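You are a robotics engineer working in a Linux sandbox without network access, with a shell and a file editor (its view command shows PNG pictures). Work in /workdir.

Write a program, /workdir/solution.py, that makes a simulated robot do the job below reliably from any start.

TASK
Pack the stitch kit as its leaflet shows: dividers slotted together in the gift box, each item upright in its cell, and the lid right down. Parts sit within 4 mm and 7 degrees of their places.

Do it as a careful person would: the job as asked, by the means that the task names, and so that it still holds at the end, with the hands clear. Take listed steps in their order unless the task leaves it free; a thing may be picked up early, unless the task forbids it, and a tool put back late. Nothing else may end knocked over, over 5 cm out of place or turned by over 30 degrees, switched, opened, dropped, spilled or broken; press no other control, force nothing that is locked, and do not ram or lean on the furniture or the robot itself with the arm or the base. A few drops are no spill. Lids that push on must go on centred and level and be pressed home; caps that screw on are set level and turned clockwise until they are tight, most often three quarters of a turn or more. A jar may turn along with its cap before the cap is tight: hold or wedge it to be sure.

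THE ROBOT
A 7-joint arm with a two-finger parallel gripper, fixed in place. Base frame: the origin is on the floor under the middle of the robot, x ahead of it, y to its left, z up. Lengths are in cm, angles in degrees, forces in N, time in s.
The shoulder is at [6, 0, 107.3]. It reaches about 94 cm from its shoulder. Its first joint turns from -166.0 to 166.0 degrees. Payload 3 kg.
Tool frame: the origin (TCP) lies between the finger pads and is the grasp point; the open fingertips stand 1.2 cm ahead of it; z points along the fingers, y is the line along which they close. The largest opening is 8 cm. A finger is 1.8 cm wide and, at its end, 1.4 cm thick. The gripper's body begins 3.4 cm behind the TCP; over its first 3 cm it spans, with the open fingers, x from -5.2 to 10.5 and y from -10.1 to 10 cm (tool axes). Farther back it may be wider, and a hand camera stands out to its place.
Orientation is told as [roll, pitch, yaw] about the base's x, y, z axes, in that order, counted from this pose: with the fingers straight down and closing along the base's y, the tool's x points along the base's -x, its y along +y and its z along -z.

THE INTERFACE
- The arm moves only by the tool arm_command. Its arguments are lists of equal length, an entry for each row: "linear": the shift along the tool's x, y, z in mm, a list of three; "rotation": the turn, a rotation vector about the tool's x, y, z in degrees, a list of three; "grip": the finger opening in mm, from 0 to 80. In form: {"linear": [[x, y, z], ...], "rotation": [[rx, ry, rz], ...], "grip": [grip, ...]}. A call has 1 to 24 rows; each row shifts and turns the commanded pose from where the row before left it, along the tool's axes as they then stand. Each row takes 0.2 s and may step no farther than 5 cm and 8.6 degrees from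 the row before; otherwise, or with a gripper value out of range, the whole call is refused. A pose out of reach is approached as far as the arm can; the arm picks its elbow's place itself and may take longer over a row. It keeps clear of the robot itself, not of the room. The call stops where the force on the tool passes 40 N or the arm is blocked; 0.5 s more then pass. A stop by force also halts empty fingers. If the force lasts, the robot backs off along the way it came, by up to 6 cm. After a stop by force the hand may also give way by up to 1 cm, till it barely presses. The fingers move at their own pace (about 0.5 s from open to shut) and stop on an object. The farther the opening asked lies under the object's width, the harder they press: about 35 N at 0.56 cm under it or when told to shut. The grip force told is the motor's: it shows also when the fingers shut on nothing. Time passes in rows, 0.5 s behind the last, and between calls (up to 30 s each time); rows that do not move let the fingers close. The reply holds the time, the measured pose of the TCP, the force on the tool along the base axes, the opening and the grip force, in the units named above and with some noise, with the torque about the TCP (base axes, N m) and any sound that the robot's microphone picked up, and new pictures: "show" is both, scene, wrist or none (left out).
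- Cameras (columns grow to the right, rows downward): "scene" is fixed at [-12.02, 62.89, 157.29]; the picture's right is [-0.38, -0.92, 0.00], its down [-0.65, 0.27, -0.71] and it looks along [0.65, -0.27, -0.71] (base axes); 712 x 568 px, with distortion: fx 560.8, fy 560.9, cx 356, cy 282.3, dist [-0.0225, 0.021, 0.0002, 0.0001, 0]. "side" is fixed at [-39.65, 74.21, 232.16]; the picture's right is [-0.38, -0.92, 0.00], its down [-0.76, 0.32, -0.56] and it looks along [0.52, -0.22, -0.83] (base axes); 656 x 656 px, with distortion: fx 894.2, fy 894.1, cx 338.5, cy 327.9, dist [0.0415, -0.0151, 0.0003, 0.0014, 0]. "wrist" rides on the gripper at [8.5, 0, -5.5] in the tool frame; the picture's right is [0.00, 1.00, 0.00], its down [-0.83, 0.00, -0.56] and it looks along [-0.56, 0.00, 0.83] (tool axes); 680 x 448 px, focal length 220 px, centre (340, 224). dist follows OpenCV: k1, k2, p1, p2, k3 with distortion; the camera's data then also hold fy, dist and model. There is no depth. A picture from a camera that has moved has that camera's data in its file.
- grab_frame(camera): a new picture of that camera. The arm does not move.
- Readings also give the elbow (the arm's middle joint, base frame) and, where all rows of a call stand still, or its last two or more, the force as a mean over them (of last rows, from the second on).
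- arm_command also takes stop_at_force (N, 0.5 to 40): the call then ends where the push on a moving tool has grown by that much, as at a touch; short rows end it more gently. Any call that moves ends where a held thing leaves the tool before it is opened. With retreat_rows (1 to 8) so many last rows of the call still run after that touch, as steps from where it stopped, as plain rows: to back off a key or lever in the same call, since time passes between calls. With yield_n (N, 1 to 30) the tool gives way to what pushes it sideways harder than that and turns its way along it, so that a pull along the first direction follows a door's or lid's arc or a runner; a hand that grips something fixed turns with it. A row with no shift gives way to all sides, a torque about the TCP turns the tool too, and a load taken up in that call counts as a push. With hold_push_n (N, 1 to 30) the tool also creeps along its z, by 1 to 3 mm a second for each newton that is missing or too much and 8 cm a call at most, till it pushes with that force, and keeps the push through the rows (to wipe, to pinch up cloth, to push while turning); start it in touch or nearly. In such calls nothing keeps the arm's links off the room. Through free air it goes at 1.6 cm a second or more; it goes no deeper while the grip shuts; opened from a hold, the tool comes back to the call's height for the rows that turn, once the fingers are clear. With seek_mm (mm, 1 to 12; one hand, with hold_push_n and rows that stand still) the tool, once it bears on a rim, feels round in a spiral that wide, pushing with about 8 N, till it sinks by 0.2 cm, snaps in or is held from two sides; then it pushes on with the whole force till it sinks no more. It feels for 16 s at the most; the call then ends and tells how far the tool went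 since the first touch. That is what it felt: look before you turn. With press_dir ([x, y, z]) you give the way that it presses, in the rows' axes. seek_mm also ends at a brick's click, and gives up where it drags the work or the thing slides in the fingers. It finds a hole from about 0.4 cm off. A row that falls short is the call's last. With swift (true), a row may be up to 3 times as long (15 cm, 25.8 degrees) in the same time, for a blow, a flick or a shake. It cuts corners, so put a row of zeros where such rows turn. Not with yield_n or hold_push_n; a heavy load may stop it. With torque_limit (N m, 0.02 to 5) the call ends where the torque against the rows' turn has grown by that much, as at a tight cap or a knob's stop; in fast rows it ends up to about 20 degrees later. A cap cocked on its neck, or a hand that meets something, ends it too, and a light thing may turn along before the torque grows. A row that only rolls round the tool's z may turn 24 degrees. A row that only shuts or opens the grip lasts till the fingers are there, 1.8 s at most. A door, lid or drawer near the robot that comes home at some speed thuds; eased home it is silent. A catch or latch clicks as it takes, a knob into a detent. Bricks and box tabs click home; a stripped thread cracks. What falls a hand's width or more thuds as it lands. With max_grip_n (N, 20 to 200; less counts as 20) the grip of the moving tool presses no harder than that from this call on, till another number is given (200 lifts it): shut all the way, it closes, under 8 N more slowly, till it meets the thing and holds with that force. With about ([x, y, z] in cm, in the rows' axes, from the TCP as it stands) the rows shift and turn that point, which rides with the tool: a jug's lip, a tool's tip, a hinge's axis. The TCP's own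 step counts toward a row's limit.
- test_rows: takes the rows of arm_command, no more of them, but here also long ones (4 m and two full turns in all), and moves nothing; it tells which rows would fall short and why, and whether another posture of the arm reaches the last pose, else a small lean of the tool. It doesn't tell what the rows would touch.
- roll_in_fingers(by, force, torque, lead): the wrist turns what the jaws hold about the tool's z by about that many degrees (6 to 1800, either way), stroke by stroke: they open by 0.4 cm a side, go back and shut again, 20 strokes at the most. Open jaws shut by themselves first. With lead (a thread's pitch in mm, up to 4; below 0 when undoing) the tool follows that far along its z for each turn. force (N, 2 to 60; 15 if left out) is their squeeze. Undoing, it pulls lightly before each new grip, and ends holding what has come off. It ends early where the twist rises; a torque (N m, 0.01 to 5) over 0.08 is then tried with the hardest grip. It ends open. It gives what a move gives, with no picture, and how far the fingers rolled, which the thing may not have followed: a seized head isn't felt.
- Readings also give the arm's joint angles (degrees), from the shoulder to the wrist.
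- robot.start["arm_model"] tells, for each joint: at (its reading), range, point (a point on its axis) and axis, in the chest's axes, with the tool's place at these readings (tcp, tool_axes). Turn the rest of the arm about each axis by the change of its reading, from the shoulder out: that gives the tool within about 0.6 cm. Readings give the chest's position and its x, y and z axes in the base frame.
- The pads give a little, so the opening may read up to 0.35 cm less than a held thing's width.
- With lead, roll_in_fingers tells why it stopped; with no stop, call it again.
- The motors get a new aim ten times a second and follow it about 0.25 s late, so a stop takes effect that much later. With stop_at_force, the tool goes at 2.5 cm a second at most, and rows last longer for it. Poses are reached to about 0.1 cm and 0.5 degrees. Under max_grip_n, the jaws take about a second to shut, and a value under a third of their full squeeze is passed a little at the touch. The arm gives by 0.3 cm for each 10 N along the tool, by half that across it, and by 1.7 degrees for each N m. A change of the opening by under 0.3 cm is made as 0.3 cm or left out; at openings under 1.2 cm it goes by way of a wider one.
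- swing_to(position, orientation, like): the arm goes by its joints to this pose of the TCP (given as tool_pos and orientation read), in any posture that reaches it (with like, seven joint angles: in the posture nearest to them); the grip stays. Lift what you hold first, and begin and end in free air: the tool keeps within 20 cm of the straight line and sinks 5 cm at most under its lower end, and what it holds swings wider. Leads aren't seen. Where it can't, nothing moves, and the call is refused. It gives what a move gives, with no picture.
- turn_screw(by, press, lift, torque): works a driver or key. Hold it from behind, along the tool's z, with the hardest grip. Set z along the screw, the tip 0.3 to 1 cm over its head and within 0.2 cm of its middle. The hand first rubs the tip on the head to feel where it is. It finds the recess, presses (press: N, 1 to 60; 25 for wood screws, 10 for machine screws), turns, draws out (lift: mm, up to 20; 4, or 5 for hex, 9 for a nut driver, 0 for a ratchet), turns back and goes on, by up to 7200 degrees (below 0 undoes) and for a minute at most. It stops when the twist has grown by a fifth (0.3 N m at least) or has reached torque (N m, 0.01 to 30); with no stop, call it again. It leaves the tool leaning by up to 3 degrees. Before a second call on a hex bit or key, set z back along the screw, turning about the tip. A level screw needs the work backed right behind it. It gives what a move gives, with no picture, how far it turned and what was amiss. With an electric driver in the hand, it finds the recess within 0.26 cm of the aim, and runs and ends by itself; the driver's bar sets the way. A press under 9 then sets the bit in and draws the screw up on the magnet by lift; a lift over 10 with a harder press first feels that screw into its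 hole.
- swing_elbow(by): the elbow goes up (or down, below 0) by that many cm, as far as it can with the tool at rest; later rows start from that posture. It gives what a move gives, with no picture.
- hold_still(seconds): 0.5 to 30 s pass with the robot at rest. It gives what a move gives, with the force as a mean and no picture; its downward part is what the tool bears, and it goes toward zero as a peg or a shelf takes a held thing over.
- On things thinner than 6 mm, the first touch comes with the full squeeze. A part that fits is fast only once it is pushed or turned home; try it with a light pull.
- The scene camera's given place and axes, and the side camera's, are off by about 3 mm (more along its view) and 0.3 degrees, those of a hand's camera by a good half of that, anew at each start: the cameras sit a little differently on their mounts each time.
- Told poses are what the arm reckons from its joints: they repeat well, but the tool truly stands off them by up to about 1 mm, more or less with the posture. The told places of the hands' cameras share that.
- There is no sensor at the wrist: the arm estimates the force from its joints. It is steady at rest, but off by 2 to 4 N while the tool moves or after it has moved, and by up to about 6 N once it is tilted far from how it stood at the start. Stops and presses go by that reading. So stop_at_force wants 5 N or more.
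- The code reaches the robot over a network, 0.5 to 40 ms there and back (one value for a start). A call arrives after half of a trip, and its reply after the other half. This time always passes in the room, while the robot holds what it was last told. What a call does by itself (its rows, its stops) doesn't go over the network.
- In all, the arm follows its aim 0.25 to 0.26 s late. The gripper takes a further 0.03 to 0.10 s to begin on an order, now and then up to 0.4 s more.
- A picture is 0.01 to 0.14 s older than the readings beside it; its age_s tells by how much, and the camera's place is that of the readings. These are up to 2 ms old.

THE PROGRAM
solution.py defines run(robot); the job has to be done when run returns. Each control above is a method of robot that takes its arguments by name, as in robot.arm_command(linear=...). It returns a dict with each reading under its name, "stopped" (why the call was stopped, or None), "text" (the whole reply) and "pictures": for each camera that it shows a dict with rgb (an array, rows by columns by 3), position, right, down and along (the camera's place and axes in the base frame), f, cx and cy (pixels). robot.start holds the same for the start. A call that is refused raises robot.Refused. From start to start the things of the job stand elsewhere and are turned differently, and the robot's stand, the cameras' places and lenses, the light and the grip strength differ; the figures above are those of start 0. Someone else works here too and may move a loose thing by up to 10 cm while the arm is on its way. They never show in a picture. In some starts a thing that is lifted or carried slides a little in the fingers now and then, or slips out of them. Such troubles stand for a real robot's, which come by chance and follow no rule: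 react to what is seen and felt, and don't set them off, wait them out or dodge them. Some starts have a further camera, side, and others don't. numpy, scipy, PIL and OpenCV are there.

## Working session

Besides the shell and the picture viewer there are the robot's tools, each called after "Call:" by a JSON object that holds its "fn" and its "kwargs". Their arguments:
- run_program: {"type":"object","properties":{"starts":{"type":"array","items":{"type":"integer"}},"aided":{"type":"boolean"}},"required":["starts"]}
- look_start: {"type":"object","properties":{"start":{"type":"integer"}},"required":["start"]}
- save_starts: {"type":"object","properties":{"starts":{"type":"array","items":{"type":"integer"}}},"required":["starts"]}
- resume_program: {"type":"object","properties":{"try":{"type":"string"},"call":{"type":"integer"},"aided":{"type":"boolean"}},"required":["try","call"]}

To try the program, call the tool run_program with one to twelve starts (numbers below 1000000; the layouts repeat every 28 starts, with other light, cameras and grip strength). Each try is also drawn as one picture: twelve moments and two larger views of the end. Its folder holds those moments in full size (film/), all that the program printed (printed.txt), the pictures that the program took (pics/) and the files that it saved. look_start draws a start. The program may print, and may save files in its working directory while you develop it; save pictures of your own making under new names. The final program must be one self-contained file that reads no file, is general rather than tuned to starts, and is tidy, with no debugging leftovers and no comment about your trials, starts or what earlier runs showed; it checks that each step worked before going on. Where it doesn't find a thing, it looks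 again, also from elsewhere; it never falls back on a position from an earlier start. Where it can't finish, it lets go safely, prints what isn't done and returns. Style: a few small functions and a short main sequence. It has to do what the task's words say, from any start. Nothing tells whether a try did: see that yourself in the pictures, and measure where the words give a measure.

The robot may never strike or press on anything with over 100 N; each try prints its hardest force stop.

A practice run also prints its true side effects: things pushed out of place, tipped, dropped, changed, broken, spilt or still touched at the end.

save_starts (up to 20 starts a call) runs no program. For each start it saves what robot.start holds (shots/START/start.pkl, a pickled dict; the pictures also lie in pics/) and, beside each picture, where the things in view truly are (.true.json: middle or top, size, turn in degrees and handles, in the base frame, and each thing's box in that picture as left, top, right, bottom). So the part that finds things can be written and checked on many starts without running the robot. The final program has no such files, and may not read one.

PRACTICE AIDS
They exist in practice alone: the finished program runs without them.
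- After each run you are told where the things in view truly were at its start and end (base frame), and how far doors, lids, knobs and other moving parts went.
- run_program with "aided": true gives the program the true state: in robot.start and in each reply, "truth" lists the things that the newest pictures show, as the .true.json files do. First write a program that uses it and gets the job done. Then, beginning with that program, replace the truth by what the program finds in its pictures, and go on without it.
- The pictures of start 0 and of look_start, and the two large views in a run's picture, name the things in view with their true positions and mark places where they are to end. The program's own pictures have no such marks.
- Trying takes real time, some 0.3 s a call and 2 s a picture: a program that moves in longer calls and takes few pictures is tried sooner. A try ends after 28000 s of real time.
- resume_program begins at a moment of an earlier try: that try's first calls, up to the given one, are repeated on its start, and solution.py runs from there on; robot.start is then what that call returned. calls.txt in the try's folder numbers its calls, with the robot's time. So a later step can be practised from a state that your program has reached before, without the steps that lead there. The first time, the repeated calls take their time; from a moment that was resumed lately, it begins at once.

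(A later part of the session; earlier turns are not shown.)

Call:
{"fn": "run_program", "kwargs": {"starts": [7,8,12,13,16,18,19,20,26,27], "aided": true}}

```text
start 7: the program ran to its end; ended at 606 s after 253 calls; force stops 0; side effects: none; picture: runs/028_start7/film.png
truly, at the start (base frame, cm): teal gift box middle [63.3, 42.1, 77.2], turned -45.0 degrees; long divider middle [53.7, 32.5, 76.4], turned -45.0 degrees; short divider middle [69.3, 23.3, 76.4], turned 45.0 degrees; short divider middle [73.0, 19.7, 76.4], turned 45.0 degrees; short divider middle [76.7, 16.0, 76.4], turned 45.0 degrees; short divider middle [80.3, 12.3, 76.4], turned 45.0 degrees; red thread spool middle [47.3, 44.1, 76.8], turned -16.0 degrees; yellow thread spool middle [39.4, 60.3, 76.8], turned 11.0 degrees; green thread spool middle [47.7, 62.9, 76.8], turned 74.0 degrees; blue thread spool middle [60.2, 32.3, 76.8], turned -110.0 degrees; purple thread spool middle [47.4, 74.3, 76.8], turned -19.0 degrees; black thread spool middle [51.7, 55.9, 76.8], turned -94.0 degrees; pink bead pot middle [32.4, 61.8, 76.7], turned -73.0 degrees; brass thimble middle [65.3, 28.6, 76.0], turned -153.0 degrees; orange tape measure middle [34.2, 43.8, 75.4], turned 27.0 degrees; silver pin tin middle [37.5, 71.7, 75.7], turned 26.0 degrees
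truly, at the end (base frame, cm): teal gift box middle [63.6, 42.2, 77.2], turned -45.0 degrees; long divider middle [63.5, 42.2, 76.8], turned -45.0 degrees; short divider middle [68.1, 37.7, 76.8], turned 45.0 degrees; short divider middle [59.0, 46.7, 76.8], turned 46.0 degrees; short divider middle [62.1, 43.8, 76.8], turned 45.0 degrees; short divider middle [65.1, 40.7, 76.8], turned 45.0 degrees; red thread spool middle [59.4, 50.2, 77.2], turned -16.0 degrees; yellow thread spool middle [62.4, 47.2, 77.2], turned -4.0 degrees; green thread spool middle [65.5, 44.2, 77.2], turned 60.0 degrees; blue thread spool middle [68.6, 41.2, 77.2], turned -95.0 degrees; purple thread spool middle [71.8, 38.2, 77.2], turned -11.0 degrees; black thread spool middle [67.7, 34.2, 77.2], turned -95.0 degrees; pink bead pot middle [55.5, 46.4, 77.1], turned -88.0 degrees; brass thimble middle [61.6, 40.3, 76.4], turned -138.0 degrees; orange tape measure middle [64.7, 37.2, 76.1], turned 27.0 degrees; silver pin tin middle [58.5, 43.2, 76.1], turned 12.0 degrees
The kit is packed.

start 8: the program ran to its end; ended at 645 s after 268 calls; force stops 0; side effects: none; picture: runs/028_start8/film.png
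truly, at the start (base frame, cm): teal gift box middle [49.1, 42.1, 77.2], turned -45.0 degrees; long divider middle [39.6, 32.5, 76.4], turned -45.0 degrees; short divider middle [55.2, 23.3, 76.4], turned 45.0 degrees; short divider middle [58.8, 19.7, 76.4], turned 45.0 degrees; short divider middle [62.5, 16.0, 76.4], turned 45.0 degrees; short divider middle [66.2, 12.3, 76.4], turned 45.0 degrees; red thread spool middle [27.3, 63.8, 76.8], turned -46.0 degrees; yellow thread spool middle [19.4, 63.6, 76.8], turned 75.0 degrees; green thread spool middle [18.7, 47.9, 76.8], turned 75.0 degrees; blue thread spool middle [24.5, 68.9, 76.8], turned 19.0 degrees; purple thread spool middle [9.6, 63.6, 75.4], turned 42.0 degrees; black thread spool middle [42.2, 64.8, 76.8], turned 40.0 degrees; pink bead pot middle [42.8, 75.6, 75.5], turned -44.0 degrees; brass thimble middle [54.4, 29.4, 76.0], turned -106.0 degrees; orange tape measure middle [13.6, 54.9, 75.7], turned 1.0 degrees; silver pin tin middle [34.1, 66.5, 75.7], turned -175.0 degrees
truly, at the end (base frame, cm): teal gift box middle [49.4, 42.3, 77.2], turned -45.0 degrees; long divider middle [49.4, 42.3, 76.8], turned -45.0 degrees; short divider middle [44.9, 46.9, 76.8], turned 46.0 degrees; short divider middle [54.0, 37.8, 76.8], turned 45.0 degrees; short divider middle [48.0, 43.8, 76.8], turned 46.0 degrees; short divider middle [51.0, 40.8, 76.8], turned 45.0 degrees; red thread spool middle [45.3, 50.3, 77.2], turned -76.0 degrees; yellow thread spool middle [48.4, 47.4, 77.2], turned 45.0 degrees; green thread spool middle [51.4, 44.1, 77.2], turned 45.0 degrees; blue thread spool middle [54.5, 41.1, 77.2], turned -11.0 degrees; purple thread spool middle [57.4, 38.2, 77.2], turned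 14.0 degrees; black thread spool middle [53.5, 34.2, 77.2], turned 25.0 degrees; pink bead pot middle [41.4, 46.5, 77.1], turned -126.0 degrees; brass thimble middle [47.6, 40.4, 76.4], turned -166.0 degrees; orange tape measure middle [50.5, 37.4, 76.1], turned -28.0 degrees; silver pin tin middle [44.4, 43.3, 76.1], turned 170.0 degrees
The kit is packed.

start 12: the program ran to its end; ended at 559 s after 228 calls; force stops 0; side effects: none; picture: runs/028_start12/film.png
truly, at the start (base frame, cm): teal gift box middle [66.8, 38.5, 77.2], turned -45.0 degrees; long divider middle [57.0, 28.5, 76.4], turned -44.0 degrees; short divider middle [72.7, 19.5, 76.4], turned 46.0 degrees; short divider middle [76.4, 15.9, 76.4], turned 46.0 degrees; short divider middle [80.1, 12.2, 76.4], turned 46.0 degrees; short divider middle [83.8, 8.6, 76.4], turned 46.0 degrees; red thread spool middle [66.4, 27.3, 76.8], turned 126.0 degrees; yellow thread spool middle [40.3, 56.5, 76.8], turned 172.0 degrees; green thread spool middle [59.4, 58.5, 76.8], turned 85.0 degrees; blue thread spool middle [47.1, 45.4, 76.8], turned 72.0 degrees; purple thread spool middle [28.5, 53.7, 76.8], turned -141.0 degrees; black thread spool middle [51.0, 67.8, 76.8], turned 164.0 degrees; pink bead pot middle [36.3, 63.0, 76.7], turned -9.0 degrees; brass thimble middle [53.7, 51.2, 76.0], turned -139.0 degrees; orange tape measure middle [43.5, 49.9, 75.7], turned 107.0 degrees; silver pin tin middle [39.2, 43.0, 75.7], turned -159.0 degrees
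truly, at the end (base frame, cm): teal gift box middle [66.8, 38.4, 77.2], turned -46.0 degrees; long divider middle [66.8, 38.4, 76.8], turned -46.0 degrees; short divider middle [62.3, 43.0, 76.8], turned 44.0 degrees; short divider middle [71.3, 33.8, 76.8], turned 44.0 degrees; short divider middle [65.3, 39.9, 76.8], turned 44.0 degrees; short divider middle [68.3, 36.8, 76.8], turned 44.0 degrees; red thread spool middle [62.9, 46.6, 77.2], turned 141.0 degrees; yellow thread spool middle [65.8, 43.5, 77.2], turned 157.0 degrees; green thread spool middle [68.8, 40.3, 77.2], turned 85.0 degrees; blue thread spool middle [71.8, 37.4, 77.2], turned 73.0 degrees; purple thread spool middle [74.8, 34.3, 77.2], turned -171.0 degrees; black thread spool middle [70.9, 30.3, 77.2], turned 149.0 degrees; pink bead pot middle [58.9, 42.7, 77.1], turned -25.0 degrees; brass thimble middle [64.8, 36.5, 76.4], turned -139.0 degrees; orange tape measure middle [67.8, 33.4, 76.1], turned 91.0 degrees; silver pin tin middle [61.9, 39.6, 76.1], turned -174.0 degrees
The kit is packed.

start 13: the program ran to its end; ended at 700 s after 278 calls; force stops 0; side effects: none; picture: runs/028_start13/film.png
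truly, at the start (base frame, cm): teal gift box middle [63.3, 35.0, 77.2], turned -45.0 degrees; long divider middle [53.4, 25.1, 76.4], turned -45.0 degrees; short divider middle [68.9, 15.9, 76.4], turned 45.0 degrees; short divider middle [72.6, 12.2, 76.4], turned 45.0 degrees; short divider middle [76.3, 8.5, 76.4], turned 45.0 degrees; short divider middle [79.9, 4.8, 76.4], turned 45.0 degrees; red thread spool middle [50.0, 68.1, 76.8], turned 165.0 degrees; yellow thread spool middle [53.3, 57.3, 76.8], turned -86.0 degrees; green thread spool middle [39.7, 53.5, 76.8], turned 164.0 degrees; blue thread spool middle [44.0, 63.9, 76.8], turned 43.0 degrees; purple thread spool middle [23.1, 51.1, 76.8], turned -114.0 degrees; black thread spool middle [78.9, 37.3, 76.8], turned 122.0 degrees; pink bead pot middle [34.7, 39.7, 76.7], turned -141.0 degrees; brass thimble middle [39.9, 32.1, 76.0], turned 165.0 degrees; orange tape measure middle [35.9, 59.7, 75.7], turned -161.0 degrees; silver pin tin middle [52.0, 49.0, 75.7], turned -82.0 degrees
truly, at the end (base frame, cm): teal gift box middle [63.3, 35.2, 77.2], turned -45.0 degrees; long divider middle [63.3, 35.2, 76.8], turned -45.0 degrees; short divider middle [58.7, 39.8, 76.8], turned 44.0 degrees; short divider middle [67.9, 30.6, 76.8], turned 45.0 degrees; short divider middle [61.8, 36.7, 76.8], turned 45.0 degrees; short divider middle [64.8, 33.7, 76.8], turned 45.0 degrees; red thread spool middle [59.2, 43.2, 77.2], turned 146.0 degrees; yellow thread spool middle [62.2, 40.1, 77.2], turned -86.0 degrees; green thread spool middle [65.2, 37.1, 77.2], turned 149.0 degrees; blue thread spool middle [68.2, 34.1, 77.2], turned 29.0 degrees; black thread spool middle [67.5, 27.1, 77.2], turned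 138.0 degrees; pink bead pot middle [55.2, 39.4, 77.1], turned -156.0 degrees; brass thimble middle [61.3, 33.2, 76.4], turned 166.0 degrees; orange tape measure middle [64.4, 30.3, 76.1], turned -176.0 degrees; silver pin tin middle [58.3, 36.2, 76.1], turned -82.0 degrees; white beeswax tin middle [58.5, 36.3, 77.8], turned 157.0 degrees
The kit is packed.

start 16: the program ran to its end; ended at 633 s after 261 calls; force stops 0; side effects: none; picture: runs/028_start16/film.png
truly, at the start (base frame, cm): teal gift box middle [49.2, 42.1, 77.2], turned -45.0 degrees; long divider middle [39.6, 32.5, 76.4], turned -45.0 degrees; short divider middle [55.2, 23.3, 76.4], turned 45.0 degrees; short divider middle [58.8, 19.6, 76.4], turned 45.0 degrees; short divider middle [62.5, 16.0, 76.4], turned 45.0 degrees; short divider middle [66.2, 12.3, 76.4], turned 45.0 degrees; red thread spool middle [15.8, 50.1, 76.8], turned -98.0 degrees; yellow thread spool middle [32.8, 33.7, 76.8], turned -35.0 degrees; green thread spool middle [26.5, 55.2, 76.8], turned -22.0 degrees; blue thread spool middle [37.8, 42.5, 76.8], turned -117.0 degrees; purple thread spool middle [25.5, 42.7, 76.8], turned -147.0 degrees; black thread spool middle [19.7, 68.4, 76.8], turned -58.0 degrees; pink bead pot middle [50.6, 29.3, 76.7], turned -107.0 degrees; brass thimble middle [47.5, 32.9, 76.0], turned 52.0 degrees; orange tape measure middle [9.9, 58.1, 75.7], turned 54.0 degrees; silver pin tin middle [13.9, 63.2, 75.7], turned -108.0 degrees
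truly, at the end (base frame, cm): teal gift box middle [49.4, 42.4, 77.2], turned -45.0 degrees; long divider middle [49.5, 42.3, 76.8], turned -45.0 degrees; short divider middle [50.9, 40.8, 76.8], turned 44.0 degrees; short divider middle [53.9, 37.8, 76.8], turned 45.0 degrees; short divider middle [48.0, 43.9, 76.8], turned 45.0 degrees; short divider middle [45.0, 46.9, 76.8], turned 45.0 degrees; red thread spool middle [45.4, 50.5, 77.2], turned -128.0 degrees; yellow thread spool middle [48.3, 47.4, 77.2], turned -35.0 degrees; green thread spool middle [51.3, 44.3, 77.2], turned -52.0 degrees; blue thread spool middle [54.3, 41.2, 77.2], turned -132.0 degrees; purple thread spool middle [57.6, 38.0, 77.2], turned -160.0 degrees; black thread spool middle [53.5, 34.2, 77.2], turned -88.0 degrees; pink bead pot middle [41.5, 46.5, 77.1], turned -92.0 degrees; brass thimble middle [47.5, 40.4, 76.4], turned 53.0 degrees; orange tape measure middle [50.5, 37.3, 76.1], turned 9.0 degrees; silver pin tin middle [44.4, 43.4, 76.1], turned -156.0 degrees
The kit is packed.

start 18: the program ran to its end; ended at 618 s after 249 calls; force stops 0; side effects: none; picture: runs/028_start18/film.png
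truly, at the start (base frame, cm): teal gift box middle [52.7, 31.5, 77.2], turned -45.0 degrees; long divider middle [43.1, 21.9, 76.4], turned -45.0 degrees; short divider middle [58.7, 12.7, 76.4], turned 45.0 degrees; short divider middle [62.4, 9.1, 76.4], turned 45.0 degrees; short divider middle [66.0, 5.4, 76.4], turned 45.0 degrees; short divider middle [69.7, 1.7, 76.4], turned 45.0 degrees; red thread spool middle [45.1, 65.9, 75.4], turned -39.0 degrees; yellow thread spool middle [25.4, 58.9, 76.8], turned 157.0 degrees; green thread spool middle [21.6, 43.6, 76.8], turned -80.0 degrees; blue thread spool middle [19.9, 53.4, 76.8], turned 27.0 degrees; purple thread spool middle [40.5, 55.4, 76.8], turned -180.0 degrees; black thread spool middle [41.2, 46.9, 76.8], turned 3.0 degrees; pink bead pot middle [35.9, 24.0, 76.7], turned 51.0 degrees; brass thimble middle [37.3, 63.2, 76.0], turned -147.0 degrees; orange tape measure middle [36.2, 43.3, 75.7], turned 53.0 degrees; silver pin tin middle [30.5, 36.9, 75.7], turned 149.0 degrees
truly, at the end (base frame, cm): teal gift box middle [52.9, 31.4, 77.2], turned -46.0 degrees; long divider middle [52.9, 31.4, 76.8], turned -46.0 degrees; short divider middle [57.5, 26.8, 76.8], turned 44.0 degrees; short divider middle [48.4, 36.0, 76.8], turned 45.0 degrees; short divider middle [51.5, 32.9, 76.8], turned 45.0 degrees; short divider middle [54.4, 29.9, 76.8], turned 44.0 degrees; red thread spool middle [49.0, 39.5, 77.2], turned 108.0 degrees; yellow thread spool middle [51.9, 36.4, 77.2], turned 127.0 degrees; green thread spool middle [54.9, 33.4, 77.2], turned -110.0 degrees; blue thread spool middle [57.9, 30.3, 77.2], turned -3.0 degrees; purple thread spool middle [60.9, 27.3, 77.2], turned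 165.0 degrees; black thread spool middle [57.0, 23.3, 77.2], turned -12.0 degrees; pink bead pot middle [45.1, 35.6, 77.1], turned 51.0 degrees; brass thimble middle [50.9, 29.5, 76.4], turned -163.0 degrees; orange tape measure middle [54.1, 26.4, 76.1], turned 37.0 degrees; silver pin tin middle [47.9, 32.5, 76.1], turned 133.0 degrees
The kit is packed.

start 19: the program ran to its end; ended at 557 s after 234 calls; force stops 0; side effects: none; picture: runs/028_start19/film.png
truly, at the start (base frame, cm): teal gift box middle [49.2, 35.0, 77.2], turned -45.0 degrees; long divider middle [39.6, 25.4, 76.4], turned -45.0 degrees; short divider middle [55.2, 16.3, 76.4], turned 45.0 degrees; short divider middle [58.8, 12.6, 76.4], turned 45.0 degrees; short divider middle [62.5, 8.9, 76.4], turned 45.0 degrees; short divider middle [66.2, 5.2, 76.4], turned 45.0 degrees; red thread spool middle [36.4, 56.5, 76.8], turned 180.0 degrees; yellow thread spool middle [25.0, 35.8, 76.8], turned 134.0 degrees; green thread spool middle [13.6, 55.0, 76.8], turned -45.0 degrees; blue thread spool middle [31.7, 39.7, 76.8], turned 164.0 degrees; purple thread spool middle [38.6, 50.8, 76.8], turned 164.0 degrees; black thread spool middle [26.7, 44.7, 76.8], turned 42.0 degrees; pink bead pot middle [41.4, 29.7, 76.7], turned -137.0 degrees; brass thimble middle [29.5, 57.9, 76.0], turned 56.0 degrees; orange tape measure middle [39.3, 64.6, 75.7], turned 134.0 degrees; silver pin tin middle [12.6, 46.1, 75.7], turned 135.0 degrees
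truly, at the end (base frame, cm): teal gift box middle [49.3, 34.8, 77.2], turned -45.0 degrees; long divider middle [49.4, 34.7, 76.8], turned -45.0 degrees; short divider middle [44.8, 39.3, 76.8], turned 46.0 degrees; short divider middle [54.0, 30.2, 76.8], turned 45.0 degrees; short divider middle [50.9, 33.2, 76.8], turned 45.0 degrees; short divider middle [47.8, 36.3, 76.8], turned 45.0 degrees; red thread spool middle [45.3, 42.7, 77.2], turned 165.0 degrees; yellow thread spool middle [48.3, 39.7, 77.2], turned 119.0 degrees; green thread spool middle [51.3, 36.8, 77.2], turned -75.0 degrees; blue thread spool middle [54.4, 33.7, 77.2], turned 149.0 degrees; purple thread spool middle [57.5, 30.8, 77.2], turned 148.0 degrees; black thread spool middle [53.6, 26.7, 77.2], turned 27.0 degrees; pink bead pot middle [41.4, 38.9, 77.1], turned -137.0 degrees; brass thimble middle [47.5, 32.7, 76.4], turned 28.0 degrees; orange tape measure middle [50.5, 29.8, 76.1], turned 120.0 degrees; silver pin tin middle [44.5, 35.9, 76.1], turned 105.0 degrees
The kit is packed.

start 20: the program ran to its end; ended at 589 s after 242 calls; force stops 0; side effects: none; picture: runs/028_start20/film.png
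truly, at the start (base frame, cm): teal gift box middle [56.2, 35.0, 77.2], turned -45.0 degrees; long divider middle [46.7, 25.4, 76.4], turned -45.0 degrees; short divider middle [62.2, 16.3, 76.4], turned 45.0 degrees; short divider middle [65.9, 12.6, 76.4], turned 45.0 degrees; short divider middle [69.6, 8.9, 76.4], turned 45.0 degrees; short divider middle [73.3, 5.2, 76.4], turned 45.0 degrees; red thread spool middle [29.9, 63.9, 76.8], turned -131.0 degrees; yellow thread spool middle [41.3, 47.5, 76.8], turned 12.0 degrees; green thread spool middle [40.5, 61.2, 76.8], turned -109.0 degrees; blue thread spool middle [40.1, 25.9, 76.8], turned -122.0 degrees; purple thread spool middle [34.5, 34.8, 76.8], turned 63.0 degrees; black thread spool middle [26.1, 57.2, 76.8], turned -80.0 degrees; pink bead pot middle [43.9, 66.8, 76.7], turned -44.0 degrees; brass thimble middle [49.6, 29.8, 76.0], turned 60.0 degrees; orange tape measure middle [21.9, 46.7, 75.7], turned 87.0 degrees; silver pin tin middle [46.9, 59.7, 75.7], turned 52.0 degrees
truly, at the end (base frame, cm): teal gift box middle [56.4, 35.0, 77.2], turned -45.0 degrees; long divider middle [56.5, 35.0, 76.8], turned -45.0 degrees; short divider middle [61.0, 30.5, 76.8], turned 45.0 degrees; short divider middle [51.9, 39.6, 76.8], turned 45.0 degrees; short divider middle [55.0, 36.6, 76.8], turned 45.0 degrees; short divider middle [58.0, 33.5, 76.8], turned 45.0 degrees; red thread spool middle [52.2, 43.0, 77.2], turned -162.0 degrees; yellow thread spool middle [55.4, 40.0, 77.2], turned -3.0 degrees; green thread spool middle [58.4, 37.0, 77.2], turned -124.0 degrees; blue thread spool middle [61.5, 33.9, 77.2], turned -106.0 degrees; purple thread spool middle [64.5, 30.8, 77.2], turned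 62.0 degrees; black thread spool middle [60.6, 26.9, 77.2], turned -110.0 degrees; pink bead pot middle [48.4, 39.1, 77.1], turned -58.0 degrees; brass thimble middle [54.5, 33.0, 76.4], turned 75.0 degrees; orange tape measure middle [57.5, 30.0, 76.1], turned 56.0 degrees; silver pin tin middle [51.5, 36.2, 76.1], turned 34.0 degrees
The kit is packed.

start 26: the program ran to its end; ended at 634 s after 271 calls; force stops 0; side effects: none; picture: runs/028_start26/film.png
truly, at the start (base frame, cm): teal gift box middle [63.3, 35.0, 77.2], turned -45.0 degrees; long divider middle [53.7, 25.4, 76.4], turned -45.0 degrees; short divider middle [69.3, 16.2, 76.4], turned 45.0 degrees; short divider middle [73.0, 12.6, 76.4], turned 45.0 degrees; short divider middle [76.7, 8.9, 76.4], turned 45.0 degrees; short divider middle [80.3, 5.2, 76.4], turned 45.0 degrees; red thread spool middle [50.9, 58.0, 76.8], turned -102.0 degrees; yellow thread spool middle [57.4, 59.0, 76.8], turned -14.0 degrees; green thread spool middle [39.5, 33.2, 76.8], turned -43.0 degrees; blue thread spool middle [29.1, 61.6, 75.4], turned 39.0 degrees; purple thread spool middle [56.8, 52.5, 76.8], turned -120.0 degrees; black thread spool middle [52.8, 32.8, 76.8], turned 96.0 degrees; pink bead pot middle [35.9, 68.9, 75.5], turned 47.0 degrees; brass thimble middle [27.6, 51.8, 76.0], turned 83.0 degrees; orange tape measure middle [35.4, 45.4, 75.7], turned -114.0 degrees; silver pin tin middle [47.7, 62.3, 75.7], turned -63.0 degrees
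truly, at the end (base frame, cm): teal gift box middle [63.4, 35.0, 77.2], turned -45.0 degrees; long divider middle [63.5, 35.0, 76.8], turned -45.0 degrees; short divider middle [61.9, 36.6, 76.8], turned 42.0 degrees; short divider middle [68.0, 30.4, 76.8], turned 44.0 degrees; short divider middle [65.0, 33.4, 76.8], turned 44.0 degrees; short divider middle [58.9, 39.5, 76.8], turned 45.0 degrees; red thread spool middle [59.4, 43.1, 77.2], turned -118.0 degrees; yellow thread spool middle [62.4, 39.9, 77.2], turned -13.0 degrees; green thread spool middle [65.4, 36.9, 77.2], turned -43.0 degrees; blue thread spool middle [68.4, 33.8, 77.2], turned -60.0 degrees; purple thread spool middle [71.5, 30.8, 77.2], turned -120.0 degrees; black thread spool middle [67.5, 26.9, 77.2], turned 110.0 degrees; pink bead pot middle [55.4, 39.2, 77.1], turned -158.0 degrees; brass thimble middle [61.4, 33.1, 76.4], turned 54.0 degrees; orange tape measure middle [64.4, 30.0, 76.1], turned -129.0 degrees; silver pin tin middle [58.5, 36.1, 76.1], turned -78.0 degrees
The kit is packed.

start 27: the program ran to its end; ended at 709 s after 266 calls; force stops 0; side effects: none; picture: runs/028_start27/film.png
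truly, at the start (base frame, cm): teal gift box middle [56.2, 35.0, 77.2], turned -45.0 degrees; long divider middle [46.7, 25.4, 76.4], turned -45.0 degrees; short divider middle [62.2, 16.3, 76.4], turned 45.0 degrees; short divider middle [65.9, 12.6, 76.4], turned 45.0 degrees; short divider middle [69.6, 8.9, 76.4], turned 45.0 degrees; short divider middle [73.3, 5.2, 76.4], turned 45.0 degrees; red thread spool middle [48.9, 68.0, 75.4], turned 133.0 degrees; yellow thread spool middle [48.5, 54.4, 76.8], turned -176.0 degrees; green thread spool middle [27.8, 48.3, 76.8], turned 92.0 degrees; blue thread spool middle [51.3, 15.8, 76.8], turned 152.0 degrees; purple thread spool middle [33.5, 57.4, 76.8], turned 51.0 degrees; black thread spool middle [35.0, 68.2, 76.8], turned 103.0 degrees; pink bead pot middle [39.5, 64.6, 76.7], turned -47.0 degrees; brass thimble middle [22.8, 54.4, 76.0], turned 88.0 degrees; orange tape measure middle [32.3, 36.3, 75.7], turned -97.0 degrees; silver pin tin middle [39.8, 24.2, 75.5], turned 6.0 degrees
truly, at the end (base frame, cm): teal gift box middle [56.4, 34.9, 77.2], turned -45.0 degrees; long divider middle [56.4, 34.9, 76.8], turned -45.0 degrees; short divider middle [58.0, 33.4, 76.8], turned 45.0 degrees; short divider middle [51.9, 39.5, 76.8], turned 45.0 degrees; short divider middle [54.9, 36.5, 76.8], turned 45.0 degrees; short divider middle [61.0, 30.3, 76.8], turned 44.0 degrees; red thread spool middle [52.3, 43.0, 77.2], turned -168.0 degrees; yellow thread spool middle [55.4, 40.0, 77.2], turned -176.0 degrees; green thread spool middle [58.4, 37.0, 77.2], turned 78.0 degrees; blue thread spool middle [61.4, 33.9, 77.2], turned -178.0 degrees; purple thread spool middle [64.6, 30.9, 77.2], turned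 36.0 degrees; black thread spool middle [60.6, 27.0, 77.2], turned 88.0 degrees; pink bead pot middle [48.4, 39.1, 77.1], turned -62.0 degrees; brass thimble middle [54.6, 33.0, 76.4], turned 59.0 degrees; orange tape measure middle [57.6, 30.0, 76.1], turned -112.0 degrees; silver pin tin middle [51.3, 36.0, 76.1], turned 5.0 degrees
The kit is packed.
```

```bash
cd /workdir; cp -r src old/src_028; export OMP_NUM_THREADS=1; python summ.py 028 | cut -c1-170; ls runs/028_start13 runs/028_start13/film
```

```text
== 028_start12 229 calls The kit is packed.
 [215] take lid 0.00 [ 0 2.66 1.15 -14.78 23.86 -3.14]
 [223] lid -0.09 [-0.03 0.01 0.09 -0.19 -0.16 0.22]
 [224] STOP in row 5: the force on the tool changed by as muc F=[-1.2, 1.3, 3.9] z=[64.86, 36.4, 80.99]
 [227] lid on 0.84 [ 0.11 -0.19 -0.07 0.07 0.86 179.81]
== 028_start13 279 calls The kit is packed.
 [46] STOP in row 5: the held thing left the tool; the comma F=[1.6, 0.0, 1.0] z=[71.27, 25.59, 84.04]
 [46] LOST short divider
 [52] found short divider 0.59 [18.61 -7.21 -3.48] 87.28
 [52] pinch 0 3.11
 [52] pinch 0 3.11
 [54] pinch 0 3.11
 [62] put down short divider 0.01 0 [ 48.79 22.07 75.16 -81.97 34.12 -36.03]
 [65] slope [ -0.06 -0.62 0.05 -66.19 0.01 0.56] 66.19
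 [67] STOP in row 6: the force on the tool changed by as muc F=[0.5, -0.4, 2.5] z=[46.89, 20.26, 75.26]
 [69] STOP in row 12: the force on the tool changed by as mu F=[-1.7, -0.7, 0.9] z=[48.24, 21.69, 75.37]
 [69] pushed 0.18 [ -0.05 -1.26 0.44 127.17 -127.39 0.22] [-1.7, -0.7, 0.9]
 [180]   truth: in hand silver pin tin off [ 0.35 -0.05  0.09] tilt 0
 [182]   truth: in hand silver pin tin off [ 0.39 -0.03  0.08] tilt 0
 [241] inspect white tin 0.82 [-0.43 -0.34 0.01 0 0 0 ]
 [243] STOP in row 10: the force on the tool changed by as mu F=[0.1, -0.1, 2.5] z=[57.78, 36.54, 79.97]
 [245] slid [ 0.54 -0.06 0 ] [-0.7, 0.8, 6.0] [58.45, 36.48, 79.95]
 [251] take lid -0.12 [ 0 2.66 1.15 0 23.49 178.46]
 [259] lid 0.88 [-0.02 0.33 -0.83 -0.73 0.25 -0.02]
 [265] STOP in row 7: the force on the tool changed by as muc F=[-0.7, 1.2, 3.2] z=[61.61, 33.58, 82.64]
 [266] lid 1.27 [ 0.01 0.24 -1.25 1.24 -0.21 0.11]
 [273] lid -0.16 [-0.01 -0.05 0.16 0.36 0 -0.18]
 [274] STOP in row 4: the force on the tool changed by as muc F=[-0.5, 0.1, 5.3] z=[61.64, 33.36, 81.17]
 [277] lid on 0.82 [-0.03 -0.12 0.01 -0.48 0.1 0.23]
== 028_start16 262 calls The kit is packed.
 [9] found pin tin 0.52 [-40.15 -10.09 -4.61] 0.00 ERR 0.9 truetilt 0
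 [105] inspect purple spool 0.76 [ 0.38 -0.01 0.01 0 0 0 ]
 [107] STOP in row 10: the force on the tool changed by as mu F=[-0.7, 0.7, 1.8] z=[57.91, 37.76, 80.33]
 [109] slid [-0.26 0.28 0 ] [0.2, -1.6, 7.1] [57.64, 38.07, 80.33]
 [111] inspect purple spool 0.71 [ 0.34 0.02 0 0. 0 0 ]
 [113] STOP in row 9: the force on the tool changed by as muc F=[0.0, 0.0, 1.7] z=[57.86, 37.9, 80.33]
 [115] slid [-0.25 0.23 0 ] [0.7, -1.7, 7.2] [57.62, 38.16, 80.34]
 [117] inspect purple spool 0.71 [ 0.25 0.04 0.01 0 0 0 ]
 [166]   truth: in hand silver pin tin off [ 0.33  0.02 -0.7 ] tilt 0
 [167]   truth: in hand silver pin tin off [ 0.34  0.01 -0.7 ] tilt 0
 [168] held pin tin 0.16 0.79 [ 0.09 -0.01 0.65 0.11 -0.35 0.12] SLID
 [168]   truth: in hand silver pin tin off [ 0.32  0.02 -0.75] tilt 0
 [169]   truth: in hand silver pin tin off [ 0.32  0.01 -0.74] tilt 0
 [170] drop pin tin 0.05 [-0.08 0.19 6.38 0.36 -0.19 89.86]
 [170]   truth: in hand silver pin tin off [ 0.33  0.   -0.75] tilt 0
 [171]   truth: in hand silver pin tin off [ 0.28  0.03 -0.77] tilt 0
 [172]   truth: in hand silver pin tin off [ 0.31  0.04 -0.77] tilt 6
 [173]   truth: in hand silver pin tin off [ 0.29  0.02 -0.75] tilt 6
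 [174] put down pin tin -0.15 0 [24.82 54.57 76.01 4.81 -4.22 71.02]
 [174]   truth: in hand silver pin tin off [ 0.38  0.05 -0.72] tilt 6
 [198] plan thimble 5.04
 [199] plan thimble 5.09
 [256] lid 0.13 [-0.02 -0.05 -0.13 0.62 -0.2 0.05]
 [257] STOP in row 4: the force on the tool changed by as muc F=[-0.1, -1.4, 3.6] z=[49.37, 42.41, 81.32]
 [260] lid on 0.80 [-0.12 0.02 -0.02 -0.33 0.05 0.08]
== 028_start18 250 calls The kit is packed.
 [9] found red spool 0.58 [-29.7 19.07 -4.03] 90.00 ERR 0.1 truetilt 90
 [9] found white tin 0.67 [-12.71 -19.29 -4.09] 27.55
 [96]   truth: in hand purple thread spool off [-0.03  0.09  0.34] tilt 1
 [100]   truth: in hand purple thread spool off [-0.03  0.12  0.33] tilt 1
 [126]   truth: yellow thread spool moved [-1.  -5.5  0. ] tilt 0 yaw 158.0
 [127] follow yellow spool 0.01 [-0.09 0.31 0 0 0 0 ]
 [127] then 0.77 [ -5.62 -0.43 -0.05 0 0 -120.06]
 [138] plan red spool 52.00
 [142] plan red spool 53.50
 [145] take red spool 0.04 [ 0.5 0 1.5 0 90. 0 ]
 [151] put down red spool -0.11 3 [ 26.97 53.81 77.38 26.88 -12.9 126.44]
 [155] follow red spool 0.20 [ 0.02 0.8 0 0 0 0 ]
 [155] then 0.76 [ 0.47 0.56 -0.02 0 0 -120.22]
 [220] plan white tin 13.00
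 [221] plan white tin 13.00
 [243]   truth: teal gift box moved [-0.2 -0.2  0. ] tilt 0 yaw -46.0
 [244] lid 0.25 [-0.03 0.07 -0.25 -0.19 -0.5 -0.25]
 [245] STOP in row 4: the force on the tool changed by as muc F=[2.4, -1.1, 3.5] z=[53.02, 31.3, 81.31]
 [248] lid on 0.84 [ 0.25 -0.2 0.02 -0.21 0.18 -0.4 ]
== 028_start19 235 calls The kit is packed.
 [9] found white tin 0.75 [-41.02 2.04 -4.26] 25.11
 [113] take green spool 0.22 [ 0 0. 2.4 0 0 0 ]
 [198] plan white tin 13.00
 [199] plan white tin 13.00
 [209] inspect white tin 0.88 [ 0.14 -0.53 0.01 0 0 0 ]
 [211] STOP in row 10: the force on the tool changed by as mu F=[0.5, -2.3, -0.7] z=[44.03, 35.17, 79.92]
 [213] slid [ 0.28 0.47 0 ] [-2.7, -3.4, 8.4] [44.42, 35.73, 79.89]
 [218] follow lid 0.01 [-0.34 0.66 -0.01 0 0 -0.53]
 [218] then 0.77 [ 2.02 -2.24 -0.14 0 0. -0.54]
 [229] lid 0.05 [ 0.01 -0.06 -0.05 0.42 0.03 0.06]
 [230] STOP in row 4: the force on the tool changed by as muc F=[-1.2, -0.4, 2.0] z=[49.33, 34.8, 81.01]
 [233] lid on 0.84 [ 0.1 0.07 -0.02 -0.24 -0.22 0.15]
== 028_start20 243 calls The kit is packed.
 [150] held pin tin 0.48 0.59 [-0.04 0.01 -0.32 0.18 -9.69 -0.11] SLID
 [150]   truth: in hand silver pin tin off [ 0.14 -0.03  0.41] tilt 1
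 [151]   truth: in hand silver pin tin off [0.09 0.04 0.41] tilt 11
 [152]   truth: in hand silver pin tin off [ 0.16 -0.04  0.43] tilt 11
 [155] inspect pin tin 0.79 [-0.01 -0.3 -0.01 0 0. 0 ]
 [157] STOP in row 11: the force on the tool changed by as mu F=[0.7, 0.8, 1.8] z=[51.09, 35.84, 78.22]
 [159] slid [0.22 0.21 0 ] [-1.6, -0.3, 6.9] [51.47, 36.17, 78.21]
 [221] STOP in row 12: the force on the tool changed by as mu F=[-0.6, 0.7, 2.5] z=[81.52, 19.41, 79.43]
 [221] take lid 1.14 [ 0 0. 1.4 0 0 180. ]
 [226] follow lid 0.02 [0 -0.58 0 0 0 2.4 ]
 [226] then 0.73 [ 4.62 3.44 -0.01 0 0 -179.05]
 [237] lid 0.28 [ 0.05 -0.05 -0.28 0.65 -0.08 0.11]
 [238] STOP in row 5: the force on the tool changed by as muc F=[0.0, -0.2, 0.7] z=[56.51, 35.11, 81.22]
 [241] lid on 0.84 [ 0.07 0.09 0.01 -0.2 0.23 179.88]
== 028_start26 272 calls The kit is packed.
 [9] found blue spool 0.72 [-42.95 -5.36 -4.12] 90.00 ERR 0.0 truetilt 90
 [9] found bead pot 0.67 [-43.32 4.61 -4. ] 90.00 ERR 0.0 truetilt 90
 [102] plan blue spool 23.00
 [103] plan blue spool 23.00
 [105] take blue spool 0.03 [ -0.67 0 2.24 0 -42. 0 ]
 [110] put down blue spool -0.02 2 [45.14 44. 76.87 0 0. 18.34]
 [190] plan bead pot 70
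 [191] plan bead pot 70.43
 [193] take bead pot -0.01 [ 0 0. 0 0 -90. -0.]
 [198] put down bead pot -0.06 0 [ 42.31 44. 76.47 97.21 45.81 -97.21]
 [200] plan bead pot 20.50
 [201] plan bead pot 20.50
 [203] take bead pot 1.41 [ -0.59 0 1.53 0 -36. 0 ]
 [205] plan bead pot 22.00
 [206] plan bead pot 22.00
 [208] out of reach, approached as far as the arm can: row 11 (row 11: joint 5 at its end (1 is at the shoulder); short by 0.5 cm and 0.0 degrees)
 [208] take bead pot 2.07 [ -0.59 0 2.26 0 -36. 0 ]
 [210] plan bead pot 22.00
 [212] plan bead pot 22.00
 [214] take bead pot 0.03 [ 0.81 0 0.59 0 54. 0 ]
 [219] put down bead pot -0.08 0 [42.31 44. 76.82 0 0. 50.47]
 [258] take lid -0.02 [ 0 2.66 1.15 0 23.49 178.46]
 [266] lid 0.04 [ 0.05 -0.03 -0.05 0.57 -0.08 -0.01]
 [267] STOP in row 3: the force on the tool changed by as muc F=[1.1, -0.2, 1.9] z=[61.46, 33.14, 81.18]
 [270] lid on 0.83 [-0.25 -0.16 -0.02 -0.32 0.04 0.09]
== 028_start27 267 calls The kit is packed.
 [9] found white tin 0.68 [-41. 0.1 -4. ] 25.26
 [9] found red spool 0.48 [-28.53 18.11 -4.09] 90.00 ERR 0.1 truetilt 90
 [9] found pin tin 0.43 [-5.41 5.54 -2.26] 110.68 ERR 24.9 truetilt 28
 [90] plan pin tin inf
 [91] plan pin tin inf
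 [97] found red spool 0.50 [-28.61 17.99 -4.08] 90.00
 [97] found pin tin 0.49 [ -4.17 -19.53 -4.03] 26.70
 [97] plan pin tin 13.00
 [98] plan pin tin 13.00
 [102] STOP in row 3: the held thing left the tool; the comma F=[3.1, 1.5, 0.7] z=[39.53, 24.06, 79.66]
 [102] LOST pin tin
 [110]   truth: in hand purple thread spool off [-0.23 -0.15  0.24] tilt 1
 [146] plan red spool 77.50
 [147] plan red spool 77.50
 [149] take red spool 0.08 [ -0.5 0 -0.05 0 -96. 0 ]
 [152] STOP in row 23: the held thing left the tool; the comm F=[0.5, 1.9, -0.4] z=[36.98, 53.42, 83.0]
 [153] LOST red spool
 [160] found red spool 0.62 [-25.32 2.2 -3.08] 90.00
 [160] found pin tin 0.52 [ -3.72 -19.79 -4.1 ] 23.07
 [160] plan red spool 23.00
 [162] plan red spool 23.00
 [164] take red spool -0.00 [ 0.43 0 1. 0 60. 0 ]
 [169] put down red spool -0.07 1 [34.47 50.2 76.83 0 0. 90.44]
 [182] plan pin tin 13.00
 [183] plan pin tin 13.00
 [237] plan white tin 13.00
 [239] plan white tin 13.00
 [261] lid 0.11 [-0.04 -0.05 -0.11 0.36 -0.01 -0.01]
 [262] STOP in row 3: the force on the tool changed by as muc F=[-0.4, 0.9, 0.2] z=[56.28, 35.08, 81.05]
 [265] lid on 0.83 [-0.04 -0.09 -0.02 -0.46 0.16 0.15]
== 028_start7 254 calls The kit is packed.
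 [9] found tape measure 0.64 [-21.73 -19.3 -3.98] 31.05 ERR 0.1 truetilt 26
 [9] found white tin 0.66 [ -3.25 -19.29 -4. ] 27.28
 [18]   truth: in hand long divider off [0.07 0.11 0.33] tilt 0
 [20] STOP in row 4: the force on the tool changed by as muc F=[-0.4, 1.3, 1.4] z=[63.2, 42.09, 78.39]
 [92] plan purple spool 14.00
 [93] plan purple spool 14.00
 [95] take purple spool -0.02 [ 0 0. 0 0. -24. 0.]
 [100] put down purple spool 0.01 1 [41.78 51.64 76.79 0 0. 85.29]
 [108] held purple spool 0.55 0.60 [ 0.28 0 -0.46 0.2 -3.57 0.01] SLID
 [109]   truth: in hand purple thread spool off [0.11 0.03 0.36] tilt 2
 [110]   truth: in hand purple thread spool off [0.02 0.07 0.36] tilt 2
 [113] inspect purple spool 0.87 [-0.01 -0.5 0 0 0 0 ]
 [115] STOP in row 10: the force on the tool changed by as mu F=[-1.1, -1.2, 1.0] z=[70.92, 37.7, 80.22]
 [117] slid [ 0.36 0.35 0 ] [-3.1, -2.0, 6.3] [71.51, 38.16, 80.21]
 [119] inspect purple spool 0.77 [ 0.06 0.27 0 0 0 0 ]
 [174] plan tape measure 13.00
 [175] plan tape measure 13.00
 [218] plan white tin 13.00
 [219] plan white tin 13.00
 [229] inspect white tin 0.87 [ 0.24 -0.62 0 0. 0 0. ]
 [231] STOP in row 10: the force on the tool changed by as mu F=[-0.4, -1.6, 1.7] z=[58.18, 42.49, 79.81]
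 [233] slid [ 0.27 0.61 0 ] [0.4, -3.9, 7.0] [58.61, 43.22, 79.81]
 [247]   truth: teal gift box moved [ 0.  -0.3  0. ] tilt 0 yaw -45.0
 [248] lid -0.13 [-0.06 0.03 0.12 -0.24 0.09 -0.15]
 [249] STOP in row 5: the force on the tool changed by as muc F=[-0.2, 0.1, 2.8] z=[61.86, 40.1, 80.75]
 [252] lid on 0.84 [ 0.23 0.02 -0.01 -0.02 -0.3 -179.79]
== 028_start8 269 calls The kit is packed.
 [9] found purple spool 0.75 [-43.29 -12.72 -4.29] 90.00 ERR 0.2 truetilt 90
 [9] found bead pot 0.79 [-28.25 19.21 -4.03] 90.00 ERR 0.1 truetilt 90
 [88] plan purple spool 30.00
 [89] plan purple spool 30.00
 [91] take purple spool 0.11 [ -0.74 0 2.17 0 -48. 0 ]
 [96] put down purple spool -0.01 0 [33.36 54.49 76.98 -3.32 5.38 63.27]
 [186] plan bead pot 95.50
 [187] plan bead pot 95.50
 [189] take bead pot 0.01 [ -0.46 0 -0.2 0 -114. 0 ]
 [195] put down bead pot -0.08 0 [ 16.39 57.31 76.45 76.78 64.11 -76.78]
 [197] plan bead pot 20.50
 [198] plan bead pot 20.50
 [200] take bead pot 0.99 [ -0.59 0 1.53 0 -36. 0 ]
 [202] plan bead pot 22.00
 [203] plan bead pot 22.00
 [205] out of reach, approached as far as the arm can: row 11 (row 11: joint 5 at its end (1 is at the shoulder); short by 0.4 cm and 0.0 degrees)
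 [205] take bead pot 1.66 [ -0.59 0 2.26 0 -36. 0 ]
 [207] plan bead pot 22.00
 [209] plan bead pot 22.00
 [211] take bead pot 0.10 [ 0.81 0 0.59 0 54. 0 ]
 [216] put down bead pot -0.08 1 [ 16.39 57.31 76.8 0 0. 109.72]
 [263] lid 0.05 [ 0.04 0.05 -0.05 -0.2 -0.15 -0.22]
 [264] STOP in row 4: the force on the tool changed by as muc F=[1.1, -0.9, 4.1] z=[49.41, 42.33, 81.16]
 [267] lid on 0.83 [-0.05 0 -0.04 -0.15 -0.21 0.33]
runs/028_start13:
calls.txt
film
film.png
log.pkl
notes.txt
pics
printed.txt
solution.py

runs/028_start13/film:
00_0s.png
01_18s.png
02_77s.png
03_101s.png
04_129s.png
05_198s.png
06_246s.png
07_306s.png
08_383s.png
09_475s.png
10_588s.png
11_700s.png
```

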